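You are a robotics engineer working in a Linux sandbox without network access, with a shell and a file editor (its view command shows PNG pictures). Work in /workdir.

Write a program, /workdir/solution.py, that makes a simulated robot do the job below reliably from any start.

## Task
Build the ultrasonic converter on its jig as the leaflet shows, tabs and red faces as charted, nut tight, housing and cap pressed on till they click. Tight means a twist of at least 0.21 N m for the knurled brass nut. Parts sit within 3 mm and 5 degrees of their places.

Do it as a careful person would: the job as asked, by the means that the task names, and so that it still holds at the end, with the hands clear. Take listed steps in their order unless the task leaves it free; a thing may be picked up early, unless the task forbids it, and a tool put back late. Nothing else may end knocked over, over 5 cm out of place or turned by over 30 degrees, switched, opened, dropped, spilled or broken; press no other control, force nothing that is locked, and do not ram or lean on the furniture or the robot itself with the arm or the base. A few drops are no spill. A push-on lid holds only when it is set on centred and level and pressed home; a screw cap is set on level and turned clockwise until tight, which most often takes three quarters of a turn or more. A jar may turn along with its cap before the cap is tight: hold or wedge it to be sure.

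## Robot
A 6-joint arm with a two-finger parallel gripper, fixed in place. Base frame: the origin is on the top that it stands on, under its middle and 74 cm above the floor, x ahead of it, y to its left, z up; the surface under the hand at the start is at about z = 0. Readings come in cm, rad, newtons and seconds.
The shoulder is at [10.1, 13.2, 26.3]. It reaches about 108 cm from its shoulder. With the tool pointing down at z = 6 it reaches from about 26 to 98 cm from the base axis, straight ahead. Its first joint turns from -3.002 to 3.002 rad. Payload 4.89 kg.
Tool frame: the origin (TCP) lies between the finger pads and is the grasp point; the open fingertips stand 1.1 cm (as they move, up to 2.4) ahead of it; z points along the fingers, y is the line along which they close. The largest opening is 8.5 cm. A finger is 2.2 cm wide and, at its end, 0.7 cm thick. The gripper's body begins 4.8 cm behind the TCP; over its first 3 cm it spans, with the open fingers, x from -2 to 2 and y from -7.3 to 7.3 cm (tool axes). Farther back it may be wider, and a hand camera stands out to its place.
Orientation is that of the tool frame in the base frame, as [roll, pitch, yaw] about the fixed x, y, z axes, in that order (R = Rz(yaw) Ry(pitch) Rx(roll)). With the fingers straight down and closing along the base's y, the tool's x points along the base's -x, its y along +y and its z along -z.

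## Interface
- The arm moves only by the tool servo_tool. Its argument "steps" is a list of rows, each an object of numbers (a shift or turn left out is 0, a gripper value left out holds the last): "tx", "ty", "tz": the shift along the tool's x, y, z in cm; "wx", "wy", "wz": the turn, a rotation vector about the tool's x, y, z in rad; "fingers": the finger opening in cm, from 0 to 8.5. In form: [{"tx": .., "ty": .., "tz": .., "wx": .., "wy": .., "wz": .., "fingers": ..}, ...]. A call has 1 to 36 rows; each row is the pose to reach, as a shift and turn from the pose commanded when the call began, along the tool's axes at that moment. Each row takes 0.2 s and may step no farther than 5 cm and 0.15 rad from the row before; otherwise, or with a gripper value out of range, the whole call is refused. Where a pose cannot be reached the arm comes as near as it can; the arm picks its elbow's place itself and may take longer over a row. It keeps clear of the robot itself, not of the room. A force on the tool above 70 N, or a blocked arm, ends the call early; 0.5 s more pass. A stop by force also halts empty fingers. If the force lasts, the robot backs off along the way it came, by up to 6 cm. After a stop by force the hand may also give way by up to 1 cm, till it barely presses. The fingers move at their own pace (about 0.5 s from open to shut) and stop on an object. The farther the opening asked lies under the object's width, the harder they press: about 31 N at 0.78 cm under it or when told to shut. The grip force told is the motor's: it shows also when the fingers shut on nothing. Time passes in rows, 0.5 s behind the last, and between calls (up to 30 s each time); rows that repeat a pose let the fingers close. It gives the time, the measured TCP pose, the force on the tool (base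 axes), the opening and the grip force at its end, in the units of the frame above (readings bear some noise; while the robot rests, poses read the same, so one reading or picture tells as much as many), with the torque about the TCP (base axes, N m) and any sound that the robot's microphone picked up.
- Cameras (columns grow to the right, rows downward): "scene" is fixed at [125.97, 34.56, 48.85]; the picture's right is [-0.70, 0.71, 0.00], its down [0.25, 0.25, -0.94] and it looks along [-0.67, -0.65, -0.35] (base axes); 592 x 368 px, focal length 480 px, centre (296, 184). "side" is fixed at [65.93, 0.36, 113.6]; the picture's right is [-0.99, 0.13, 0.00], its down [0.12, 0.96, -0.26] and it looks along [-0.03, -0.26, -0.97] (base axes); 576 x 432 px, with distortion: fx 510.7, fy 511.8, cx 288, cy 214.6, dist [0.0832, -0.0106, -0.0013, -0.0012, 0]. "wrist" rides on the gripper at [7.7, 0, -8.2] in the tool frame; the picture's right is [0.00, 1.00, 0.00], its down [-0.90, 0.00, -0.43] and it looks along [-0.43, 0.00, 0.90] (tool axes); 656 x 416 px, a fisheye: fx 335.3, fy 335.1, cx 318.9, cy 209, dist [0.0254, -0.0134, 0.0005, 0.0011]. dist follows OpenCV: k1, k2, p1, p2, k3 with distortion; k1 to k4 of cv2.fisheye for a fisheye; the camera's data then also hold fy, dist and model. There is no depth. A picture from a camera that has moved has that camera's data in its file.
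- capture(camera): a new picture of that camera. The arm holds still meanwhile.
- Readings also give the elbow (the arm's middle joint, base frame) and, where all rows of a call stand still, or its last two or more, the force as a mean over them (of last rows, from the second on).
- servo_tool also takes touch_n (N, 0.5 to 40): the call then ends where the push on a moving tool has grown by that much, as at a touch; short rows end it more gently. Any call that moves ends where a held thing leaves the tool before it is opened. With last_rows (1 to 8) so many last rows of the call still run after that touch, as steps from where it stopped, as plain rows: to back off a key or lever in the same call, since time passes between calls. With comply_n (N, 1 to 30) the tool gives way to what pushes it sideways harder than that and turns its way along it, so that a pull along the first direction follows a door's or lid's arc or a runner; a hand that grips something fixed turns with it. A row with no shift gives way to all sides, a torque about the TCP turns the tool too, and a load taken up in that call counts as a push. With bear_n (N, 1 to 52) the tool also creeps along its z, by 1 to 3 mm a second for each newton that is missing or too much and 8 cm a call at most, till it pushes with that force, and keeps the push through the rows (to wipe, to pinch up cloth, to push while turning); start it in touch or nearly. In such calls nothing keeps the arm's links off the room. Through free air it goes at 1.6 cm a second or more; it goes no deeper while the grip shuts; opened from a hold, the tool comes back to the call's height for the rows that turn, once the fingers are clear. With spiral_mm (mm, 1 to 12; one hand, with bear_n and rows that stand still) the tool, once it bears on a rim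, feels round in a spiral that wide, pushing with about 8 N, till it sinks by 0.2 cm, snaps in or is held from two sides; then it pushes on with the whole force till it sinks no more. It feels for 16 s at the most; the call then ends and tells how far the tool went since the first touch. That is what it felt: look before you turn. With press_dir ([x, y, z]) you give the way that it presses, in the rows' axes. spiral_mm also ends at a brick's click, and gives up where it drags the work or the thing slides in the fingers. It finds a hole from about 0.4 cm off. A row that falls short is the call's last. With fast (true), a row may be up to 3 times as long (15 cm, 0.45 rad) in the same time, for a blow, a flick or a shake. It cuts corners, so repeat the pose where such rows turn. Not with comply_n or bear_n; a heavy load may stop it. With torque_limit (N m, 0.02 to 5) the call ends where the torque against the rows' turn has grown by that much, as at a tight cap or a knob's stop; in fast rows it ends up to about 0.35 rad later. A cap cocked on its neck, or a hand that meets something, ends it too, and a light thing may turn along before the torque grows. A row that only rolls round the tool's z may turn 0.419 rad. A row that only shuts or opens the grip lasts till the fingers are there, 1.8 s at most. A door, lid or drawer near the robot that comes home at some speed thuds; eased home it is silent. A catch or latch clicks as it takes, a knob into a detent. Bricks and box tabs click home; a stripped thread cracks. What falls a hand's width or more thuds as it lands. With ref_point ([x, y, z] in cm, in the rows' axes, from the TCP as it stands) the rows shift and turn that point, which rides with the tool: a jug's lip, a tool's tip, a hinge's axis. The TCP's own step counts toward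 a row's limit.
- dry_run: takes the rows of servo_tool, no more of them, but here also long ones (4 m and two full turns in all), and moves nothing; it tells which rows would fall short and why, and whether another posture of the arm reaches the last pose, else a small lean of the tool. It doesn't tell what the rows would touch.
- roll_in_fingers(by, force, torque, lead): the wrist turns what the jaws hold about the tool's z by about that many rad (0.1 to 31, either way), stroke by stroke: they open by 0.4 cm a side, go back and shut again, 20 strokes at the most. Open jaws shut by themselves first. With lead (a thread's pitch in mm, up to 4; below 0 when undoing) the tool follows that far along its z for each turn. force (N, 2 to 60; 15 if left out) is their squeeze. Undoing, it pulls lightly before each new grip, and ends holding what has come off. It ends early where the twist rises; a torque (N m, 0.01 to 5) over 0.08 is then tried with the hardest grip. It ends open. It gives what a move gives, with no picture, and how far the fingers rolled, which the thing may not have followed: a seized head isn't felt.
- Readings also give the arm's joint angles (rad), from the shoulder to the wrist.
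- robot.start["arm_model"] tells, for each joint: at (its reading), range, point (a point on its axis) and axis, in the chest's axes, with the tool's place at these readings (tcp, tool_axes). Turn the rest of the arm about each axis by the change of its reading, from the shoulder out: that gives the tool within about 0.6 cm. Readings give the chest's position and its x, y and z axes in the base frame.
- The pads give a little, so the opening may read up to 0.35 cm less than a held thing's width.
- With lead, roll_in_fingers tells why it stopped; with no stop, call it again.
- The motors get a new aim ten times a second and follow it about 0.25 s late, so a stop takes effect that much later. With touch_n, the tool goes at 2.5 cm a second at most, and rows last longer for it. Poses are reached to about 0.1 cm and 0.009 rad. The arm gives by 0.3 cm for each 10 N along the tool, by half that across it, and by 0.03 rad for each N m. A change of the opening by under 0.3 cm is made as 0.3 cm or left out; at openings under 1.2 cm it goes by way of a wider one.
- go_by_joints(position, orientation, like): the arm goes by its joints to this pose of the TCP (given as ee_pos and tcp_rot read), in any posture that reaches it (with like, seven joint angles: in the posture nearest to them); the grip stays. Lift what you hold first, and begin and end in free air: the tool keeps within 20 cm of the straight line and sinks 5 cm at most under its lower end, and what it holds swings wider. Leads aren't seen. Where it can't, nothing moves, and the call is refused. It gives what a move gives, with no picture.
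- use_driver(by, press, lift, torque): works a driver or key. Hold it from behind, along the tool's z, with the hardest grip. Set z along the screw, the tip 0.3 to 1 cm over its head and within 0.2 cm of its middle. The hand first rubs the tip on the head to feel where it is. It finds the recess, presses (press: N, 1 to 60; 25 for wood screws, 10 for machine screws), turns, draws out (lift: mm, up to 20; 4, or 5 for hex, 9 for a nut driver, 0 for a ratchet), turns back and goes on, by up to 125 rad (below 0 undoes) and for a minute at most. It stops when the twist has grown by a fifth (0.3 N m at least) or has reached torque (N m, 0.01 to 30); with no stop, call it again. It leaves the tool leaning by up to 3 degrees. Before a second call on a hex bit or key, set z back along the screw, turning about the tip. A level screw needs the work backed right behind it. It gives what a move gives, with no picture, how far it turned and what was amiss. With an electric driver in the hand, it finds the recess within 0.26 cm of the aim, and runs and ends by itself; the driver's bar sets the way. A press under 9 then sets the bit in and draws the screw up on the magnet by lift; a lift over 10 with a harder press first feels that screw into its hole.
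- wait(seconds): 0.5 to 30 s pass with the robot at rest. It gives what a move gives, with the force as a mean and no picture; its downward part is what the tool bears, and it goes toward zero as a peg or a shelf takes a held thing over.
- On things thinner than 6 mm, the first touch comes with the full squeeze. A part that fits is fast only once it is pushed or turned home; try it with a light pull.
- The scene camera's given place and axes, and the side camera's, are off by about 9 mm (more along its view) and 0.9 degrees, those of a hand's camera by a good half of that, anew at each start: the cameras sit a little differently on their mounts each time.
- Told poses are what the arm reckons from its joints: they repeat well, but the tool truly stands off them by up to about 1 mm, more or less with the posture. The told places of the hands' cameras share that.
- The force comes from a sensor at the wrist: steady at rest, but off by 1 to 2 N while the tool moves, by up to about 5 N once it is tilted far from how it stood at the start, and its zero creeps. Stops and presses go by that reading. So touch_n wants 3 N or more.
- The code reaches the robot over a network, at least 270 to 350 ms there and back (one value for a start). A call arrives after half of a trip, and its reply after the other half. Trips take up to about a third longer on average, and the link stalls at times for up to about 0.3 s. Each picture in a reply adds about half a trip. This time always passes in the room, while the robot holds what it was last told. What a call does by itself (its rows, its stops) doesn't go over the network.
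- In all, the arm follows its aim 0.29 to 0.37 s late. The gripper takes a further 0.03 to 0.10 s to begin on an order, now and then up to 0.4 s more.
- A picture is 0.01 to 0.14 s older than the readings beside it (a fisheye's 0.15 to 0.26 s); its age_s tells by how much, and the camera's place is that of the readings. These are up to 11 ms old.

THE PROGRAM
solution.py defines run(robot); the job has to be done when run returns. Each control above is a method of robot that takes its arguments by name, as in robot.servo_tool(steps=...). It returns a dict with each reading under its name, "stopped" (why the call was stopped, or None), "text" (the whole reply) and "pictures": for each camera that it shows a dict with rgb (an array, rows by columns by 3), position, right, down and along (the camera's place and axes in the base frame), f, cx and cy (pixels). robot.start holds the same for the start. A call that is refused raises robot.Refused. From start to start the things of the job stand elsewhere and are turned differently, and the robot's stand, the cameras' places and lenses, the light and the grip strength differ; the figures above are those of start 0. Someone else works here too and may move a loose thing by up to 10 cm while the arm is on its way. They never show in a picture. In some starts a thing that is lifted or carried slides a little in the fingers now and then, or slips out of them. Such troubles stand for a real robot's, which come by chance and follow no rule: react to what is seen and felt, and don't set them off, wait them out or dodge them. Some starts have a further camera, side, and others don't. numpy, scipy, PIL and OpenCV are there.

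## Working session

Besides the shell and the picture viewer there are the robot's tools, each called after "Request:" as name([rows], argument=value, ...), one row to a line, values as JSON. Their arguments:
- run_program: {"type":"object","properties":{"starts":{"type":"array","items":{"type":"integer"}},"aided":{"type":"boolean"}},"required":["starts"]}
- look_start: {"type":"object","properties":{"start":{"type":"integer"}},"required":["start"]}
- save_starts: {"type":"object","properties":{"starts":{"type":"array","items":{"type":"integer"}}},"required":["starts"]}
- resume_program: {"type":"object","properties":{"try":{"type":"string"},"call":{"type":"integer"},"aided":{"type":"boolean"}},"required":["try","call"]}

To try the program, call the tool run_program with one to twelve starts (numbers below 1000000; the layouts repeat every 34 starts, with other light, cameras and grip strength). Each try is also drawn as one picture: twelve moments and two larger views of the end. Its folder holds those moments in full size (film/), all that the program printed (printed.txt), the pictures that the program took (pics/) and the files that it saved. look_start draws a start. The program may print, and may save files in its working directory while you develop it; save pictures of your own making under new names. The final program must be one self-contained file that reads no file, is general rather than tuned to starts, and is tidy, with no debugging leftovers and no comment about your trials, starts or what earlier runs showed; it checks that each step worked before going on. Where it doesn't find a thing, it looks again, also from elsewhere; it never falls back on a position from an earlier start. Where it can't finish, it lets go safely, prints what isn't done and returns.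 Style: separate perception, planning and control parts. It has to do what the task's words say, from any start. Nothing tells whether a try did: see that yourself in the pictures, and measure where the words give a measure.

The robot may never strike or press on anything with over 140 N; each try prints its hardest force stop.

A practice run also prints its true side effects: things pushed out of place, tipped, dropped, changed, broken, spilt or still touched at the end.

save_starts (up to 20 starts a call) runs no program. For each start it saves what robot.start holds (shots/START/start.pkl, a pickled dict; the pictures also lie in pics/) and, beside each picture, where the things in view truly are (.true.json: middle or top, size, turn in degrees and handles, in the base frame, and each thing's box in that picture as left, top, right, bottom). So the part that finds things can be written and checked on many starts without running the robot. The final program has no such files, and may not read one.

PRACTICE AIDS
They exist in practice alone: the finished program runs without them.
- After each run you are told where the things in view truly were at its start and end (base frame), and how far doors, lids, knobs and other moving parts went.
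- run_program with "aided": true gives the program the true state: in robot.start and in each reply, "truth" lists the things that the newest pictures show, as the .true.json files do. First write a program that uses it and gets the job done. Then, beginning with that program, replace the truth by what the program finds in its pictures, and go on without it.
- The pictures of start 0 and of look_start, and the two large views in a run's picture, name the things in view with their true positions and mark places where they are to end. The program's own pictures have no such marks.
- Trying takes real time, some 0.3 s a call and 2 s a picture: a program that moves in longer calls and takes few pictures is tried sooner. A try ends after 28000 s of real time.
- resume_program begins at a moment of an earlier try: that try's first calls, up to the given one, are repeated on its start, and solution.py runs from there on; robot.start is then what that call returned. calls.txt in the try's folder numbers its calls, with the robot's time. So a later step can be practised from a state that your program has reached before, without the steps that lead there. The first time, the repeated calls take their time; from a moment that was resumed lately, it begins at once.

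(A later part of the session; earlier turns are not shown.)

```bash
cd /workdir/dev; ls; wc -l src/*.py; cat mk.sh; cat src/a_head.py src/b_sizes.py
```

```text
base.py
build.sh
c0.py
c1.py
c10.py
c11.py
c12.py
c13.py
c14.py
c2.py
c3.py
c4.py
c5.py
c6.py
c7.py
c8.py
c9.py
cache
calls.py
cam0.py
d1.py
d2.py
d3.py
d4.py
d5.py
d6.py
d7.py
dev_wrap.py
ed.py
exp1.py
exp1a.py
exp1b.py
exp1c.py
exp2.py
exp3.py
fit0.py
jig0.pkl
jig1.pkl
jigs.pkl
lib.py
m1.py
m2.py
m3.py
m4.py
m5.py
m6.py
mk.sh
mont.py
o1
o2
part0.py
pr.sh
sol.py
src
t1.py
t2.py
t3.py
t4.py
tags.py
truth0.py
  105 src/a_head.py
  241 src/b_sizes.py
  173 src/c_view.py
  122 src/d_edges.py
  100 src/e_jig.py
  304 src/f_parts.py
   84 src/g_bench.py
  167 src/m_arm.py
  260 src/n_grasp.py
   89 src/p_control.py
  144 src/r_look.py
  261 src/s_job.py
 2050 total
#!/bin/bash
cd /workdir/dev; cat src/*.py > sol.py; cat sol.py dev_wrap.py $@ > ../solution.py; python -c "import sol"
"""Build the ultrasonic converter on its jig.

The file has five parts: the sizes of the things, perception (pictures to
places), planning (places to arm poses and paths), control (poses to robot
calls), and the job, which goes through the leaflet's steps and checks each.

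Lengths are in cm, angles in rad, forces in N.  The jig's frame has its origin
on the bench under the bolt, x towards LIVE (right) and y towards the leaflet.
"""
from dataclasses import dataclass, field, replace
from functools import cached_property, lru_cache, partial
from itertools import islice

import cv2
import numpy as np
from scipy.optimize import least_squares
from scipy.spatial.transform import Rotation

UP = np.array([0.0, 0.0, 1.0])


class Trouble(Exception):
    """A step did not work out."""


class Snagged(Trouble):
    """The held part does not go where it should."""


class Dropped(Trouble):
    """The held part has left the fingers."""


def unit(v):
    v = np.asarray(v, float)
    return v / (np.linalg.norm(v, axis=-1, keepdims=True) + 1e-12)


def turn(rotvec):
    return Rotation.from_rotvec(rotvec).as_matrix()


def heading(angle):
    """Level unit vector(s) at this angle from the x axis."""
    return np.stack([np.cos(angle), np.sin(angle), np.zeros_like(angle, float)], -1)


def bearing(v):
    return np.arctan2(v[1], v[0])


def wrap(angle):
    return (angle + np.pi) % (2 * np.pi) - np.pi


def level_gap(a, b):
    return float(np.hypot(a[0] - b[0], a[1] - b[1]))


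def largest(v):
    """The largest of each three."""
    return np.maximum(np.maximum(v[..., 0], v[..., 1]), v[..., 2])


def grid(xs, ys, zs):
    return np.stack(np.meshgrid(xs, ys, zs), -1).reshape(-1, 3).astype(float)


@dataclass
class Pose:
    """A frame: its origin and its axes (as columns) in the frame that holds it."""
    p: np.ndarray
    R: np.ndarray = field(default_factory=lambda: np.eye(3))

    @staticmethod
    def level(p, yaw=0.0):
        return Pose(np.array(p, float), turn(yaw * UP))

    @property
    def yaw(self):
        return bearing(self.R[:, 0])

    @property
    def axis(self):
        return self.R[:, 2]

    def out(self, points):
        return self.p + np.asarray(points, float) @ self.R.T

    def into(self, points):
        return (np.asarray(points, float) - self.p) @ self.R

    def __matmul__(self, other):
        return Pose(self.out(other.p), self.R @ other.R)

    def inverse(self):
        return Pose(-self.p @ self.R, self.R.T)

    def shifted(self, by):
        return Pose(self.p + by, self.R)

    def angle_to(self, other):
        return float(Rotation.from_matrix(self.R.T @ other.R).magnitude())


# ----------------------------------------------------------------------------
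# The things
# ----------------------------------------------------------------------------

# The jig: plate, labels and block as half sizes and height; the round steps of
# the front mass as radius and height.
PLATE = (7.9, 5.4, 1.2)
LABEL = (3.6, 7.6, 1.3)
BLOCK = (3.25, 3.25, 4.17)
STEPS = ((3.0, 4.8), (2.55, 5.2), (1.89, 6.0))
SEAT = STEPS[-1][1]
BOLT_RADIUS, BOLT_TIP_RADIUS, BOLT_TOP = 0.485, 0.39, 13.01

BOARD = (9.2, 6.2, 1.05)    # half length, half width, height
PEG_LEVEL = 2.0             # the parts on a board rest this high
TAB = (2.4, 0.5, 1.2)       # an electrode's tab: reach, half width, height
CONNECTOR = (0.55, 1.3)     # on the housing: radius, length
RING_FACE = (0.88, 1.79)    # the painted band on a ring
CARD = (21.0, 26.5, 0.47)   # leaflet and chart: half width, height, lean


@dataclass(frozen=True)
class Kind:
    """A round part.  `grip` is the height of the fingertips over its foot when it is held."""
    name: str
    radius: float
    bore: float
    height: float
    grip: float
    two_way: bool = False
    closed: bool = False


SLEEVE = Kind("sleeve", 0.7, 0.52, 2.9, 1.6, two_way=True)
ELECTRODE = Kind("electrode", 1.9, 0.75, 0.1, -0.3)
RING = Kind("piezo ring", 1.9, 0.75, 0.65, 0.05)
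MASS = Kind("back mass", 1.9, 0.57, 2.2, 0.5, two_way=True)
WASHER = Kind("washer", 1.2, 0.55, 0.25, -0.25, two_way=True)
NUT = Kind("nut", 1.39, 0.54, 1.2, 0.25, two_way=True)
HOUSING = Kind("housing", 2.85, 2.6, 9.0, 5.4, closed=True)
CAP = Kind("cap", 0.88, 0.6, 1.55, 0.4, closed=True)
ON_PEGS = (SLEEVE, ELECTRODE, RING, WASHER)
FLIPPED = np.diag([1.0, -1.0, -1.0])


@dataclass(frozen=True)
class Step:
    """A step of the leaflet: the height of the part's foot, and how the chart has it turned."""
    name: str
    kind: Kind
    foot: float
    face: int = 1
    tab: float = None

    @property
    def seat(self):
        """The part's place in the jig's frame."""
        pose = Pose.level([0, 0, self.foot + self.kind.height / 2], self.tab or 0.0)
        return pose if self.face > 0 else Pose(pose.p, FLIPPED)


LEFT, RIGHT, RED_UP, RED_DOWN = np.pi, 0.0, 1, -1
LEAFLET = (Step("sleeve", SLEEVE, SEAT),
           Step("electrode 1", ELECTRODE, SEAT, tab=LEFT), Step("ring 1", RING, 6.1, RED_UP),
           Step("electrode 2", ELECTRODE, 6.75, tab=RIGHT), Step("ring 2", RING, 6.85, RED_DOWN),
           Step("electrode 3", ELECTRODE, 7.5, tab=LEFT), Step("ring 3", RING, 7.6, RED_UP),
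           Step("electrode 4", ELECTRODE, 8.25, tab=RIGHT), Step("ring 4", RING, 8.35, RED_DOWN),
           Step("back mass", MASS, 9.0), Step("washer", WASHER, 11.2), Step("nut", NUT, 11.4),
           Step("housing", HOUSING, STEPS[0][1]), Step("cap", CAP, 14.0))


@dataclass
class Box:
    pose: Pose
    half: np.ndarray

    @staticmethod
    def between(frame, low, high):
        low, high = np.array(low, float), np.array(high, float)
        return Box(frame @ Pose((low + high) / 2), (high - low) / 2)

    def distance(self, points):
        return _outside(np.abs(self.pose.into(points)) - self.half)

    def hides(self, eye, points, margin=0.0):
        return crosses_box(self.pose.into(eye), self.pose.into(points), -self.half - margin, self.half + margin)


@dataclass
class Cylinder:
    pose: Pose
    radius: float
    half: float

    @staticmethod
    def between(frame, radius, low, high):
        return Cylinder(frame @ Pose((low + high) / 2 * UP), radius, (high - low) / 2)

    def distance(self, points):
        local = self.pose.into(points)
        return _outside(np.stack([np.hypot(local[..., 0], local[..., 1]) - self.radius,
                                  np.abs(local[..., 2]) - self.half], -1))

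    def hides(self, eye, points, margin=0.0):
        start = self.pose.into(eye)
        step = self.pose.into(points) - start
        a = (step[..., :2] ** 2).sum(-1) + 1e-12
        b = step[..., :2] @ start[:2] / a
        root = np.sqrt(np.maximum(b * b - (start[:2] @ start[:2] - (self.radius + margin) ** 2) / a, 0))
        rate = np.where(np.abs(step[..., 2]) < 1e-9, 1e-9, step[..., 2])
        middle, half = -start[2] / rate, (self.half + margin) / np.abs(rate)
        enter, leave = np.maximum(-b - root, middle - half), np.minimum(-b + root, middle + half)
        return (enter < leave) & (enter < 1) & (leave > 0)


def crosses_box(start, ends, low, high):
    """Whether the lines from one point to many others pass through a box."""
    step = ends - start
    step = np.where(np.abs(step) < 1e-9, 1e-9, step)
    a, b = (low - start) / step, (high - start) / step
    enter, leave = largest(np.minimum(a, b)), -largest(-np.maximum(a, b))
    return (enter < leave) & (enter < 1) & (leave > 0)


def in_sight(eye, points, solids, margin=0.0):
    """Which points no solid hides from the eye."""
    seen = np.ones(np.shape(points)[:-1], bool)
    for solid in solids:
        seen &= ~solid.hides(eye, points, margin)
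    return seen


def _outside(excess):
    return np.linalg.norm(np.maximum(excess, 0), axis=-1) + np.minimum(excess.max(-1), 0)


@dataclass(eq=False)
class Thing:
    """A part and where it is.  Its frame lies in the middle of its round body; z points to a
    ring's red face, the housing's connector or the cap's top; x points to an electrode's tab."""
    kind: Kind
    pose: Pose

    @property
    def lying(self):
        return bool(abs(self.pose.axis[2]) < 0.5)

    @property
    def foot(self):
        """The height of its lowest point."""
        rise = abs(self.pose.axis[2])
        return self.pose.p[2] - rise * self.kind.height / 2 - np.sqrt(max(1 - rise ** 2, 0)) * self.kind.radius

    @property
    def lean(self):
        return float(np.arccos(min(abs(self.pose.axis[2]), 1)))

    @property
    def on_bolt(self):
        return bool(SEAT - 0.5 < self.foot < BOLT_TOP + 2)

    def at(self, pose):
        return Thing(self.kind, pose)

    def solids(self):
        half = self.kind.height / 2
        solids = [Cylinder(self.pose, self.kind.radius, half)]
        if self.kind is ELECTRODE:
            solids.append(Box.between(self.pose, (TAB[0] - 0.5, -TAB[1], 0), (TAB[0], TAB[1], TAB[2])))
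        if self.kind is HOUSING:
            solids.append(Cylinder.between(self.pose, CONNECTOR[0], half, half + CONNECTOR[1]))
        return solids


# The stand of the robot: its plate, its foot and its post.
STAND = [Box.between(Pose(np.zeros(3)), (-12, -22, 7), (15.5, 13, 10)),
         Cylinder.between(Pose(np.zeros(3)), 10, 0, 7),
         Cylinder.between(Pose(np.array([-8, -17.5, 0])), 3.5, 10, 120)]


def jig_solids(jig):
    solids = [Box.between(jig, (-x, -y, 0), (x, y, z)) for x, y, z in (PLATE, BLOCK)]
    return solids + [Cylinder.between(jig, r, 0, z) for r, z in STEPS + ((BOLT_RADIUS, BOLT_TOP),)]


@dataclass
class Bench:
    """What is known to stand on the bench."""
    jig: Pose = None
    boards: list = field(default_factory=list)
    pegs: list = field(default_factory=list)
    cards: list = field(default_factory=list)
    loose: list = field(default_factory=list)
    built: list = field(default_factory=list)

    def levels(self, point):
        """The heights at which a part may rest at this spot."""
        for board in self.boards:
            if (np.abs(board.into(point))[:2] < BOARD[:2]).all():
                return [BOARD[2], PEG_LEVEL]
        return [PLATE[2]] if (np.abs(self.jig.into(point))[:2] < PLATE[:2]).all() else [0.0]

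    def is_taken(self, thing):
        """Whether a known part or, for the washer, its likeness in a bare peg is at this thing's place."""
        pegs = [peg.pose.p + peg.half * UP for peg in self.pegs if thing.kind is WASHER and peg.radius > 1]
        return (any(np.linalg.norm(t.pose.p - thing.pose.p) < 0.6 * t.kind.radius for t in self.loose)
                or any(np.linalg.norm(top - thing.pose.p) < 0.4 for top in pegs))

    def fixtures(self):
        """The solids that may hide a loose part."""
        return replace(self, loose=[], pegs=[], boards=[]).solids() + STAND

    def solids(self):
        x, y, z = BOARD
        width, height, lean = CARD
        solids = [] if self.jig is None else jig_solids(self.jig)
        solids += [Box.between(board, (-x, -y, 0), (x, y, z)) for board in self.boards] + self.pegs
        for card in self.cards:
            face = card @ Pose(np.zeros(3), turn([-lean, 0, 0]))
            solids.append(Box.between(face, (-width, 0, 0), (width, 20, height / np.cos(lean))))
        return solids + [solid for thing in self.loose + self.built for solid in thing.solids()]


def fingertip(opening):
    """How far the fingertips stand ahead of the TCP."""
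    return float(np.interp(opening, [0, 1.35, 2.55, 3.8, 5.1, 6.0, 7.3, 8.5],
                           [2.40, 2.43, 2.38, 2.27, 2.07, 1.90, 1.55, 1.10]))


def finger_boxes(opening):
    """Pads, finger backs, links and body of the gripper, as boxes in the tool frame."""
    tip, half = fingertip(opening), opening / 2
    right = [((-1.1, half, tip - 3.8), (1.1, half + 0.7, tip)),
             ((-0.8, half + 0.6, tip - 3.8), (0.8, half + 1.5, tip - 0.6)),
             ((-1.4, half, tip - 5.6), (1.4, half + 3.0, tip - 3.8)),
             ((-2.0, 0.0, -9.0), (2.0, max(6.4, half + 3.1), -4.8))]
    boxes = [(np.array(low), np.array(high)) for low, high in right]
    flip = np.array([1, -1, 1])
    return boxes + [(np.minimum(a * flip, b * flip), np.maximum(a * flip, b * flip)) for a, b in boxes]
```

```bash
cd /workdir/dev; cat src/s_job.py
```

```text
# ----------------------------------------------------------------------------
# The job: fetching parts
# ----------------------------------------------------------------------------

class Fetcher(Scout):
    """Takes parts and sets them down."""

    def __init__(self, robot):
        super().__init__(robot)
        self.last_seen = None

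    def fetch(self, step):
        """Take a part so that it can go on its seat."""
        for _ in range(9):
            thing = self._choose(step)
            plan = self._approach(thing, step)
            if plan is not None and self._take(thing, plan.grasp):
                if plan.parking is None:
                    return
                self.park(plan.parking)
        raise Trouble("it could not be taken")

    def _choose(self, step):
        bench = self.bench
        if self.last_seen is not None or not any(t.kind is step.kind for t in bench.loose):
            around, self.last_seen = bench.jig.p if self.last_seen is None else self.last_seen, None
            self.search({step.kind}, [], around, 8)
        things = [t for t in bench.loose if t.kind is step.kind]
        if not things:
            raise Trouble("it was not found")
        return min(things, key=lambda t: (not t.on_bolt, t.pose.axis[2] * step.face < 0, t.lean < 0.05 and t.foot > 1.8))

    def _lose(self, thing):
        self.bench.loose.remove(thing)
        self.last_seen = thing.pose.p

    def _approach(self, thing, step):
        """Go to stand off from a part and look at it again; gives the plan, or None if it has moved."""
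        for plan in islice(plan_handling(self.bench, thing, step), 8):
            if not self.travel(backed(plan.grasp.tool, STANDOFF), plan.grasp.opening):
                continue
            if thing.on_bolt:
                return plan
            sighting = confirm(self.look(), thing, self.bench)
            if sighting.score < 0.7 * SURE:
                self._lose(thing)
                return None
            moved = np.linalg.norm(sighting.thing.pose.p - thing.pose.p) + 3 * sighting.thing.pose.angle_to(thing.pose)
            thing.pose = sighting.thing.pose
            return replace(plan, grasp=plan.grasp.following(thing)) if moved < 0.8 else None
        raise Trouble("the hand can't get at it")

    def _take(self, thing, grasp):
        hand, tool = self.hand, grasp.tool
        if hand.straight(backed(tool, 2.5), touch_n=8) and not hand.straight(tool, 0.3, touch_n=5):
            hand.shift(0.2 * UP)
        if np.linalg.norm(hand.pose.p - tool.p) < 0.4:
            hand.fingers(grasp.width - (0.9 if thing.kind is HOUSING else 0.5))
        if not hand.holds(grasp.width):
            hand.fingers(grasp.opening)
            hand.straight(backed(tool, STANDOFF))
            self._lose(thing)
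            return False
        self.bench.loose.remove(thing)
        load = hand.pose.inverse() @ thing.pose
        self.grasp = replace(grasp, load=thing.at(Pose(load.p + [0, grasp.load.pose.p[1] - load.p[1], 0], load.R)))
        self.look()
        hand.follow(line(hand.pose, grasp.way_out[0], 0.5) + line(*grasp.way_out, 2))
        return True

    def check_load(self):
        """Look at the held part and note how it lies in the fingers; gives the view."""
        if not self.hand.holds(self.grasp.width):
            raise Dropped("it is no longer in the fingers")
        view = self.look()
        self.grasp = replace(self.grasp, load=self.grasp.load.at(view.hand.inverse() @ fit_held(view, self.held).thing.pose))
        return view

    @property
    def held(self):
        return self.grasp.load.at(self.hand.pose @ self.grasp.load.pose)

    def let_go(self):
        self.hand.fingers(self.grasp.opening)
        thing, self.grasp = self.held, None
        return thing

    def park(self, place):
        """Set the held part down gently."""
        hand = self.hand
        if place is None or not self.travel(holding(self.grasp.load, place).shifted(3 * UP)):
            raise Trouble("there is no way to a free spot")
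        self.check_load()
        tool = holding(self.grasp.load, place)
        hand.straight(tool.shifted(0.8 * UP), touch_n=6)
        hand.straight(tool.shifted(-0.5 * UP), 0.08, touch_n=3)
        hand.shift(0.12 * UP)
        thing = self.let_go()
        hand.straight(backed(hand.pose, STANDOFF), 1.5)
        if thing.lean < 0.2 or thing.lean > 1.45:
            self.bench.loose.append(levelled(thing, self.bench))
        else:
            self.last_seen = thing.pose.p

    def put_aside(self, step):
        """Park the held part the way up that it is."""
        self.park(plan_parking(self.bench, self.grasp, level_tilts(self.grasp, self.held), step))


# ----------------------------------------------------------------------------
# The job: building
# ----------------------------------------------------------------------------

PITCH = 0.15            # of the bolt's thread
THREAD_START = 12.4     # the nut's foot, set on the bolt but not yet turned
TIGHT = 0.33            # N m
TAB_SLACK = np.radians(2.5)


class Builder(Fetcher):
    """Goes through the leaflet's steps."""

    def do(self, step):
        """Bring a part to its seat and see that it is home; take it off and try again if it is not."""
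        fit = {NUT: self._screw_on, HOUSING: self._press_on, CAP: self._press_on}.get(step.kind, self._stack)
        snags = 0
        for _ in range(10):
            try:
                if self.grasp is None:
                    self.fetch(step)
                seat = plan_fitting(self.bench, self.grasp, step) if fits_on(step, self.grasp, 0.2) else None
                if seat is None or snags > 1:
                    snags = 0
                    self.put_aside(step)
                    continue
                fit(step, seat, self._aim(step, seat))
            except Snagged as trouble:
                print(f"{step.name}: {trouble}")
                snags += 1
                if self._lift_off(step):
                    continue
            except Dropped as trouble:
                print(f"{step.name}: {trouble}")
                self.last_seen, self.grasp = self.hand.pose.p * [1, 1, 0], None
            self._rise_clear(step)
            if self.last_seen is None or level_gap(self.last_seen, self.bench.jig.p) < 8:
                if self._is_home(step):
                    return
        raise Trouble("it did not go home")

    def _aim(self, step, seat):
        """Hover over the seat and look; gives the tool pose that has the held part right on it."""
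        rise = hover_rise(step) * UP
        tool = holding(self.grasp.load, self.bench.jig @ seat)
        if not self.travel(tool.shifted(rise + 1.5 * UP)):
            raise Snagged("there is no way to the jig")
        for _ in range(3):
            self.hand.straight(tool.shifted(rise), touch_n=8)
            view = self.check_load()
            before, tool = tool, holding(self.grasp.load, find_seat(view, self.bench, self.held, step) @ seat)
            if before.angle_to(tool) > 0.2:
                raise Snagged("it has turned in the fingers")
            if level_gap(before.p, tool.p) < 0.3 and before.angle_to(tool) < 0.05:
                break
        return tool

    def _thread_on(self, step, seat, tool):
        """Feel the part over the bolt's tip and the sleeve's rim, and down to where it is let go."""
        hand = self.hand
        end = THREAD_START - step.foot if step.kind is NUT else release_gap(self.grasp, seat)
        ledges = [BOLT_TOP] + [SEAT + SLEEVE.height] * (step.kind in (ELECTRODE, RING))
        for ledge in np.array(ledges) - step.foot:
            hand.straight(tool.shifted((ledge + 0.3) * UP), 0.5, touch_n=4)
            nudge = hand.feel_down(tool.shifted(max(ledge - 0.5, end) * UP), 0.07, 3)
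            if nudge is None:
                raise Snagged("it does not go on the bolt")
            tool = tool.shifted(nudge)
        if hand.feel_down(tool.shifted(end * UP), 0.2, 4, 0.25) is None:
            raise Snagged("it does not go down the bolt")

    def _stack(self, step, seat, tool):
        self._thread_on(step, seat, tool)
        self.look()
        self.let_go()

    def _screw_on(self, step, seat, tool):
        hand = self.hand
        self._thread_on(step, seat, tool)
        self.let_go()
        for _ in range(6):
            if hand.screw(4 * np.pi, TIGHT, 10 * PITCH):
                return
            swing = bearing(hand.pose.R[:, 0]) - bearing(tool.R[:, 0])
            hand.straight(Pose(tool.p + max(hand.pose.p[2] - tool.p[2], -0.1) * UP, turn(swing * UP) @ tool.R))
        raise Trouble("it did not get tight")

    def _press_on(self, step, seat, tool):
        hand, clicks = self.hand, self.hand.clicks
        start, pace, forces = (0.3, 0.25, (20, 30, 42)) if step.kind is HOUSING else (1.0, 0.07, (14, 20, 28))
        hand.straight(tool.shifted((hover_rise(step) - 0.6) * UP), 0.5, touch_n=6)
        if hand.feel_down(tool.shifted(start * UP), pace, 5) is None:
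            raise Snagged("it does not go on")
        for force in forces:
            hand.press(force)
            if hand.clicks > clicks:
                self.let_go()
                return
        raise Snagged("it did not click")

    def _lift_off(self, step):
        """Draw the held part back off the bolt; tells whether it is still in the fingers."""
        try:
            self.hand.shift(max(0.0, step.foot + hover_rise(step) - self.held.foot) * UP, 0.4, touch_n=12)
            self.check_load()
        except Dropped:
            self.last_seen, self.grasp = self.hand.pose.p * [1, 1, 0], None
        return self.grasp is not None

    def _rise_clear(self, step):
        self.hand.shift(max(step.foot + hover_rise(step) + 3.5 - self.hand.pose.p[2], 1.0) * UP, 1.5)

    def _is_home(self, step):
        """Look at the stack; note the part as built, as loose on the bolt, or as missing."""
        bench, views = self.bench, [self.look()]
        seat = bench.jig @ step.seat
        for swing in (0.0, 2.1, -2.1):
            side = (bearing(self.hand.pose.R[:, 0]) if step.tab is None else seat.yaw) + swing
            views += self.look_at(seat.p, 20 + step.kind.height / 2, (-0.4, -0.2, 0.0), side + np.array([0, 0.5, -0.5]))
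            sighting = find_on_bolt(views, step, bench)
            tab = with_tab(views, sighting.thing, replace(bench, loose=[]).solids())
            thing = tab.thing
            print(step.name, "%.2f %.2f" % (sighting.score, tab.score), seat.into(thing.pose.p), np.degrees([thing.lean, wrap(thing.pose.yaw - seat.yaw)]))
            if (min(sighting.score, tab.score) > 0.75 * SURE and abs(thing.foot - step.foot) < 0.22
                    and (step.kind.two_way or thing.pose.axis[2] * step.face > 0) and thing.lean < 0.06
                    and (step.tab is None or abs(wrap(thing.pose.yaw - seat.yaw)) < TAB_SLACK)):
                bench.built.append(thing.at(seat))
                self.last_seen = None
                return True
        if min(sighting.score, tab.score) > 0.75 * SURE:
            bench.loose.append(thing)
            self.last_seen = None
        else:
            self.last_seen = bench.jig.p
        return False

    def stand_clear(self):
        self.hand.shift(6 * UP)


def run(robot):
    builder = Builder(robot)
    left = list(LEAFLET)
    try:
        builder.survey()
        while left:
            builder.do(left[0])
            left.pop(0)
        print("The converter is built.")
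    except (Trouble, robot.Refused) as trouble:
        print(f"Stopped at the {left[0].name}: {trouble}. Not done: {', '.join(step.name for step in left)}.")
    builder.stand_clear()
```

```bash
cd /workdir/dev; cat src/n_grasp.py src/p_control.py
```

```text
# ----------------------------------------------------------------------------
# Planning: how to take a thing and where to set it
# ----------------------------------------------------------------------------

STANDOFF = 7.0      # the fingers come and go from this far back
CAMERA = np.array([7.7, 0.0, -8.2])
TILTS = np.radians([0, 10, -10, 20, -20, 30, -30, 40, -40, 50, -50, 60, -60, 70, -70])
TOPPLE = np.radians(68)     # a disc that is let go at this lean falls on its face


def pointing_down(facing, tilt=0.0):
    """Tool axes with the camera towards `facing`, and the fingers swung that way by `tilt`."""
    return turn(facing * UP) @ FLIPPED @ turn([0, tilt, 0])


def backed(tool, by):
    return tool.shifted(-by * tool.axis)


def holding(load, place):
    """The tool pose that brings a held thing to a place."""
    return place @ load.pose.inverse()


@dataclass
class Grasp:
    """A way to take a thing: the tool's pose, and the thing as it then lies in the tool frame."""
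    tool: Pose
    load: Thing
    width: float
    gape: float

    @property
    def opening(self):
        return self.width + self.gape

    @property
    def thing(self):
        return self.load.at(self.tool @ self.load.pose)

    @property
    def way_out(self):
        """Straight up off the peg or the bolt, then back along the fingers."""
        lifted = self.tool.shifted(max(1.5, (BOLT_TOP + 1 - self.thing.foot) * self.thing.on_bolt) * UP)
        return [lifted, backed(lifted, STANDOFF - 1.5)]

    @property
    def slant(self):
        """The swing about the closing line from the tool's -z to the thing's z."""
        return float(np.arctan2(self.load.pose.axis[0], -self.load.pose.axis[2]))

    def following(self, thing):
        return replace(self, tool=holding(self.load, thing.pose))


def _across_lying(thing, facing, tilt, roll):
    """The pads go as low as the ground allows, and no nearer to the foot than standing it up will.

    `roll` swings the hand round the thing's axis."""
    kind, axes = thing.kind, pointing_down(facing, tilt)
    top = -np.sign(axes[:, 2] @ thing.pose.axis) * thing.pose.axis if kind.two_way and tilt else thing.pose.axis
    corners = np.array([[x, 0, fingertip(2 * kind.radius)] for x in (-1.1, 1.1)]) @ axes.T
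    along = (-0.2 if kind is HOUSING else 0.2 - kind.height / 2) - (corners @ top).min()
    depth = min((kind.radius - 0.15 - (kind.radius + 1.1) * abs(np.sin(roll))) / np.cos(roll), 1.9)
    swing = turn(roll * thing.pose.axis)
    return Pose(thing.pose.p + along * top - (depth + corners[:, 2].min()) * swing @ UP, swing @ axes)


def _round_standing(thing, facing, tilt, others):
    kind = thing.kind
    frame = thing.pose.R if thing.pose.axis[2] > 0 else thing.pose.R @ FLIPPED
    axes, corner = frame @ pointing_down(facing, tilt), 0.8 * np.clip(tilt / 0.8, -1, 1)
    spot = thing.pose.p + (kind.grip - kind.height / 2) * frame[:, 2]
    tool = Pose(spot - axes @ [-corner, 0, fingertip(2 * kind.radius)], axes)
    low = [solid for solid in others if solid.pose.p[2] < BOARD[2] and not isinstance(solid, Cylinder)]
    return tool.shifted(max(0.0, 0.1 - _nearest(low, tool.out(finger_points(round(2 * kind.radius, 1))))) * UP)


def _by_tab(thing, facing, tilt):
    """A flat electrode can't be pinched off the ground, but the edges of its tab can."""
    axes = thing.pose.R @ pointing_down(facing, tilt)
    spot = thing.pose.out([TAB[0] + 0.15, 0, 0.25 + 1.1 * abs(np.sin(tilt))])
    return Pose(spot - axes @ [0, 0, fingertip(2 * TAB[1])], axes)


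def _pads_hold(load):
    """Whether enough of the thing's flank lies between the pads, and a tab is out of their way."""
    flank = load.pose.out(np.outer(np.linspace(-0.5, 0.5, 21), load.kind.height * UP))
    inside = (np.abs(flank[:, 0]) < 1.0) & (flank[:, 2] < fingertip(2 * load.kind.radius) - 0.05)
    if load.kind is ELECTRODE:
        return inside.all() and abs(load.pose.R[1, 0]) < 0.55
    return inside.mean() * load.kind.height >= min(0.25 * load.kind.height, 1.0)


def _raw_grasps(thing, tilt, rolls, gape, others):
    def grasp(tool, width):
        return Grasp(tool, thing.at(tool.inverse() @ thing.pose), width, gape)

    if thing.lying:
        tools = [_across_lying(thing, bearing(thing.pose.axis) + way, tilt, roll) for way in (0, np.pi) for roll in rolls]
    else:
        tools = [_round_standing(thing, facing, tilt, others) for facing in np.radians(np.arange(0, 360, 15))]
    grasps = [grasp(tool, 2 * thing.kind.radius) for tool in tools]
    grasps = [g for g in grasps if _pads_hold(g.load)]
    if thing.kind is ELECTRODE and thing.pose.axis[2] > 0 and abs(tilt) < 0.6:
        grasps += [grasp(_by_tab(thing, facing, tilt), 2 * TAB[1]) for facing in (np.pi, 0)]
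    return grasps


def find_grasps(bench, thing, wanted, rolls=(0.0,)):
    """The wanted ways to take a thing, about the best first; they are worked out as they are asked for."""
    others = bench.solids()
    for gape in (1.5, 0.7):
        for lean in np.unique(np.abs(TILTS)):
            found = []
            tilts = TILTS[np.abs(TILTS) == lean]
            for grasp in (g for tilt in tilts for g in _raw_grasps(thing, tilt, rolls, gape, others)):
                tool = grasp.tool
                stations = [tool, backed(tool, 3), backed(tool, STANDOFF), *grasp.way_out]
                if (wanted(grasp) and all(joints_for(pose) is not None for pose in stations)
                        and finger_room(tool, grasp.opening, thing.solids()) > 0.05
                        and finger_room(tool, grasp.width, others) > 0.03
                        and all(has_room(pose, grasp.opening, others, 0.05) for pose in stations)):
                    found.append(grasp)
            yield from sorted(found, key=lambda g: _awkwardness(g, others))


def _awkwardness(grasp, others):
    joints = joints_for(grasp.tool)
    fingers = grasp.tool.out(finger_points(round(grasp.opening, 1)))
    beside = min(solid.distance(fingers).min() for solid in others)
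    cost = 3 * max(0, 1.0 - beside) + max(0, 4 - arm_room(joints, others)) + 0.1 * abs(joints[5])
    cost += 0.5 * (grasp.tool.R[2, 0] < -0.1) + 5 * abs(grasp.tool.R[2, 1])
    if grasp.load.kind is ELECTRODE:
        tab = grasp.load.pose.R[:, 0]
        cost += 3 * abs(tab[1]) + 0.5 * (tab[0] < 0) + 10 * (grasp.width < 2 * ELECTRODE.radius)
    return cost


def hover_rise(step):
    """How far over its seat a part is clear of the bolt, or the cap of the connector."""
    top = STEPS[0][1] + HOUSING.height + CONNECTOR[1] if step.kind is CAP else BOLT_TOP
    return top + 1.0 - step.foot


def release_gap(grasp, place):
    """How far over its seat a thing is let go, so that the fingertips stay above what is there."""
    tips = holding(grasp.load, place).out(grid([-1.1, 1.1], [0], fingertip(grasp.width)))
    return max(0.0, place.p[2] - grasp.load.kind.height / 2 + 0.12 - tips[:, 2].min())


def plan_fitting(bench, grasp, step):
    """A pose of the part on its seat, in the jig's frame, for which the hand has room all the way down."""
    solids, options = bench.solids(), []
    face = FLIPPED if step.kind.two_way and abs(grasp.slant) > np.pi / 2 else np.eye(3)
    for yaw in np.radians(np.arange(0, 360, 15)) if step.tab is None else [0]:
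        seat = Pose(step.seat.p, turn(yaw * UP) @ step.seat.R @ face)
        tool = holding(grasp.load, bench.jig @ seat).shifted(release_gap(grasp, seat) * UP)
        if all(has_room(tool.shifted(f * hover_rise(step) * UP), grasp.opening, solids, 0.02) for f in (0, 0.5, 1.2)):
            joints, across = joints_for(tool), abs(tool.R[:, 1] @ bench.jig.R[:, 0])
            options.append((3 * across + 0.3 * abs(joints[5]) + abs(joints[4] - np.pi / 2), seat))
    return min(options, key=lambda o: o[0])[1] if options else None


def upright_tilt(grasp, step):
    """The tool's tilt when it holds the thing the right way up."""
    turns = [0, np.pi] if step.kind.two_way else [0 if step.face > 0 else np.pi]
    return min((wrap(grasp.slant + t) for t in turns), key=abs)


def fits_on(step, grasp, slack=0.0):
    """Whether the grasp will do at the jig; what is screwed or pressed on is held from straight above."""
    return abs(upright_tilt(grasp, step)) < slack + (0.03 if step.kind in (NUT, HOUSING, CAP) else 0.55)


def righting_tilts(step, grasp):
    """The tool tilts at which the thing would be set down upright or, if upside down, half way there."""
    thing, leans = grasp.thing, np.zeros(1)
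    if not (step.kind.two_way or thing.lying or thing.pose.axis[2] * step.face > 0):
        leans = np.array([1, -1]) * (np.pi / 2 if step.kind.closed else TOPPLE)
    return [tilt for tilt in wrap(upright_tilt(grasp, step) + leans) if -0.8 < tilt < 1.32]


def level_tilts(grasp, thing):
    """The least tool tilt at which the thing would be set down squarely, about the way up that it is."""
    quarters = round(np.arccos(np.clip(thing.pose.axis[2], -1, 1)) / (np.pi / 2))
    return [min((wrap(grasp.slant + way * quarters * np.pi / 2) for way in (1, -1)), key=abs)]


def plan_parking(bench, grasp, tilts, step):
    """Where to set a held thing down, with the tool at one of these tilts, so that it is better to take."""
    solids = bench.solids()
    spots = bench.jig.out(grid(np.arange(-39, 40, 3), np.arange(-21, 7, 3), 0.0))
    gaps = np.min([solid.distance(spots + UP) for solid in solids + STAND], 0)
    strain = np.abs(np.linalg.norm(spots[:, :2] - SHOULDER[:2], axis=1) - 58) + 30 * ramp(spots[:, 0], 15, -5)
    costs = 0.1 * strain + 0.03 * np.linalg.norm(spots - bench.jig.p, axis=1) + np.maximum(0, 10 - gaps)
    for _ in range(10):
        spot = spots[costs.argmin()]
        costs = costs + 10 * (np.linalg.norm(spots - spot, axis=1) < 5)
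        options = []
        for tilt in tilts:
            for facing in np.radians(np.arange(0, 360, 20)):
                parked = grasp.load.at(Pose(spot, pointing_down(facing, tilt) @ grasp.load.pose.R))
                parked = parked.at(parked.pose.shifted(-parked.foot * UP))
                tool = holding(grasp.load, parked.pose)
                drop = max(0.0, 0.1 - finger_room(tool, grasp.width, []))
                stations = [pose.shifted(drop * UP) for pose in (tool, tool.shifted(3 * UP), backed(tool, STANDOFF))]
                if (drop < 0.6 and _nearest(solids, thing_points(parked) + UP) > 0.9
                        and all(has_room(pose, grasp.opening, solids, 0.05) for pose in stations)):
                    joints = joints_for(stations[0])
                    cost = abs(joints[4] - np.pi / 2) + 0.2 * abs(joints[5]) + max(0, 5 - arm_room(joints, solids))
                    options.append((cost, parked))
        for _, parked in sorted(options, key=lambda o: o[0]):
            wanted = partial(righting_tilts if parked.lying or parked.pose.axis[2] * step.face < 0 else fits_on, step)
            if 0.3 < parked.lean < 1.4 or next(find_grasps(bench, parked, wanted), None):
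                return parked.pose
            if not parked.lying:
                break
    return None


@dataclass
class Plan:
    """Take a thing; park it for a better grasp, or else bring it to its seat."""
    grasp: Grasp
    parking: Pose = None


def plan_handling(bench, thing, step):
    """Plans that bring a thing to its seat, or else stand it up, or else move it; about the best first."""
    rest = replace(bench, loose=[t for t in bench.loose if t is not thing])
    for grasp in find_grasps(rest, thing, partial(fits_on, step)):
        if plan_fitting(rest, grasp, step) is not None:
            yield Plan(grasp)
    level = partial(level_tilts, thing=thing)
    stages = [(lambda g: [t for t in righting_tilts(step, g) if t < 1.08], [0.0]),
              (partial(righting_tilts, step), [0.0]), (level, [0.0])]
    stages += [(level, [roll, -roll]) for roll in (0.2, 0.35, 0.5) if thing.lying]
    for tilts, rolls in stages:
        for grasp in islice(find_grasps(rest, thing, tilts, rolls), 6):
            parking = plan_parking(rest, grasp, tilts(grasp), step)
            if parking is not None:
                yield Plan(grasp, parking)


def find_viewpoints(bench, joints, target, distance, tilts, facings=None, opening=8.5, sight=0.26):
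    """Tool poses from which the hand camera has a clear view of a point, the handiest first.

    The point is to show `sight` rad from the tool's z, towards the fingers."""
    solids, screens, found = bench.solids(), replace(bench, jig=None, built=[]).fixtures(), []
    for tilt in tilts:
        for facing in np.radians(np.arange(0, 360, 20)) if facings is None else facings:
            axes = pointing_down(facing, tilt)
            eye = target - distance * axes @ [-np.sin(sight), 0, np.cos(sight)]
            tool = Pose(eye - axes @ CAMERA, axes)
            if has_room(tool, opening, solids, 2.0, 2.0) and in_sight(eye, target + UP, screens, 0.5):
                found.append((2 * abs(tilt) + 0.4 * np.abs(joints_for(tool) - joints).sum(), tool))
    return [tool for _, tool in sorted(found, key=lambda f: f[0])]


# ----------------------------------------------------------------------------
# Control
# ----------------------------------------------------------------------------

GIVE = 0.03     # of the arm, in cm for each N along the tool
NUDGES = [np.zeros(3)] + [size * heading(k * 2 * np.pi / 6 + offset)
                          for size, offset in ((0.08, 0.0), (0.16, 0.5)) for k in (0, 3, 1, 4, 2, 5)]


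class Hand:
    """Turns poses in the base frame into the robot's calls, and keeps its last readings."""

    def __init__(self, robot):
        self.robot = robot
        self.clicks = 0
        self._note(robot.start)

    def _note(self, reply):
        self.reply = reply
        self.pose = Pose(np.array(reply["ee_pos"], float), Rotation.from_euler("xyz", reply["tcp_rot"]).as_matrix())
        self.joints = np.delete(reply["joint angles"], 2)
        self.opening = reply["grip_width"]
        self.clicks += any(sound in str(reply.get("heard")) for sound in ("snap", "click"))
        stopped = reply.get("stopped")
        if stopped and "left the tool" in stopped:
            raise Dropped("it slipped out of the fingers")
        return stopped

    def _rows(self, poses):
        rows = []
        for pose in poses:
            step = self.pose.inverse() @ pose
            values = np.r_[step.p, Rotation.from_matrix(step.R).as_rotvec()]
            rows.append(dict(zip(("tx", "ty", "tz", "wx", "wy", "wz"), map(float, values))))
        return rows

    def follow(self, poses, opening=None, **options):
        """Go through the poses; tells whether the hand got to the last one unhindered."""
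        poses = list(poses)
        while poses:
            poses = line(self.pose, poses[0], 4.9, 0.147)[:-1] + poses
            count = next((i for i, pose in enumerate(poses[:34]) if self.pose.angle_to(pose) > 2.8), 34)
            batch, poses = poses[:count], poses[count:]
            rows = self._rows(batch + batch[-1:])
            if opening is not None:
                rows[0]["fingers"] = float(np.clip(opening, 0, 8.5))
            if (self._note(self.robot.servo_tool(steps=rows, **options))
                    or np.linalg.norm(self.pose.p - batch[-1].p) > 1.0 or self.pose.angle_to(batch[-1]) > 0.06):
                return False
        return True

    def straight(self, goal, step=3.0, **options):
        return self.follow(line(self.pose, goal, step), **options)

    def shift(self, by, step=3.0, **options):
        return self.straight(self.pose.shifted(by), step, **options)

    def feel_down(self, goal, step, touch, slack=0.15, nudges=NUDGES):
        """Lower the hand to a pose; where it snags, ease off and try again a little to the side.

        Gives the sideways shift with which it got there, or None."""
        for nudge in nudges:
            aim = goal.shifted(nudge)
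            if nudge.any():
                self.shift(0.3 * UP)
                self.straight(aim.shifted((self.pose.p[2] - aim.p[2]) * UP))
            if self.straight(aim, step, touch_n=touch) or self.pose.p[2] - goal.p[2] < slack:
                return nudge
        return None

    def fingers(self, opening):
        self._note(self.robot.servo_tool(steps=[{"fingers": float(np.clip(opening, 0, 8.5))}] * 3))

    def holds(self, width):
        return self.reply["grip_force"] > 5 and abs(self.opening - width) < 0.55

    def press(self, force):
        """Push along the fingers, then ease off."""
        self._note(self.robot.servo_tool(steps=[{"tz": 0.0}] * 12, bear_n=force))
        self._note(self.robot.servo_tool(steps=[{"tz": -GIVE * abs(self.reply["contact_force"][2])}] * 2))

    def screw(self, by, torque, lead):
        """Turn a nut in the fingers; tells whether the twist rose."""
        return bool(self._note(self.robot.roll_in_fingers(by=by, force=20, torque=torque, lead=lead)))

    def picture(self):
        return self.robot.capture(camera="wrist")["pictures"]["wrist"]
```

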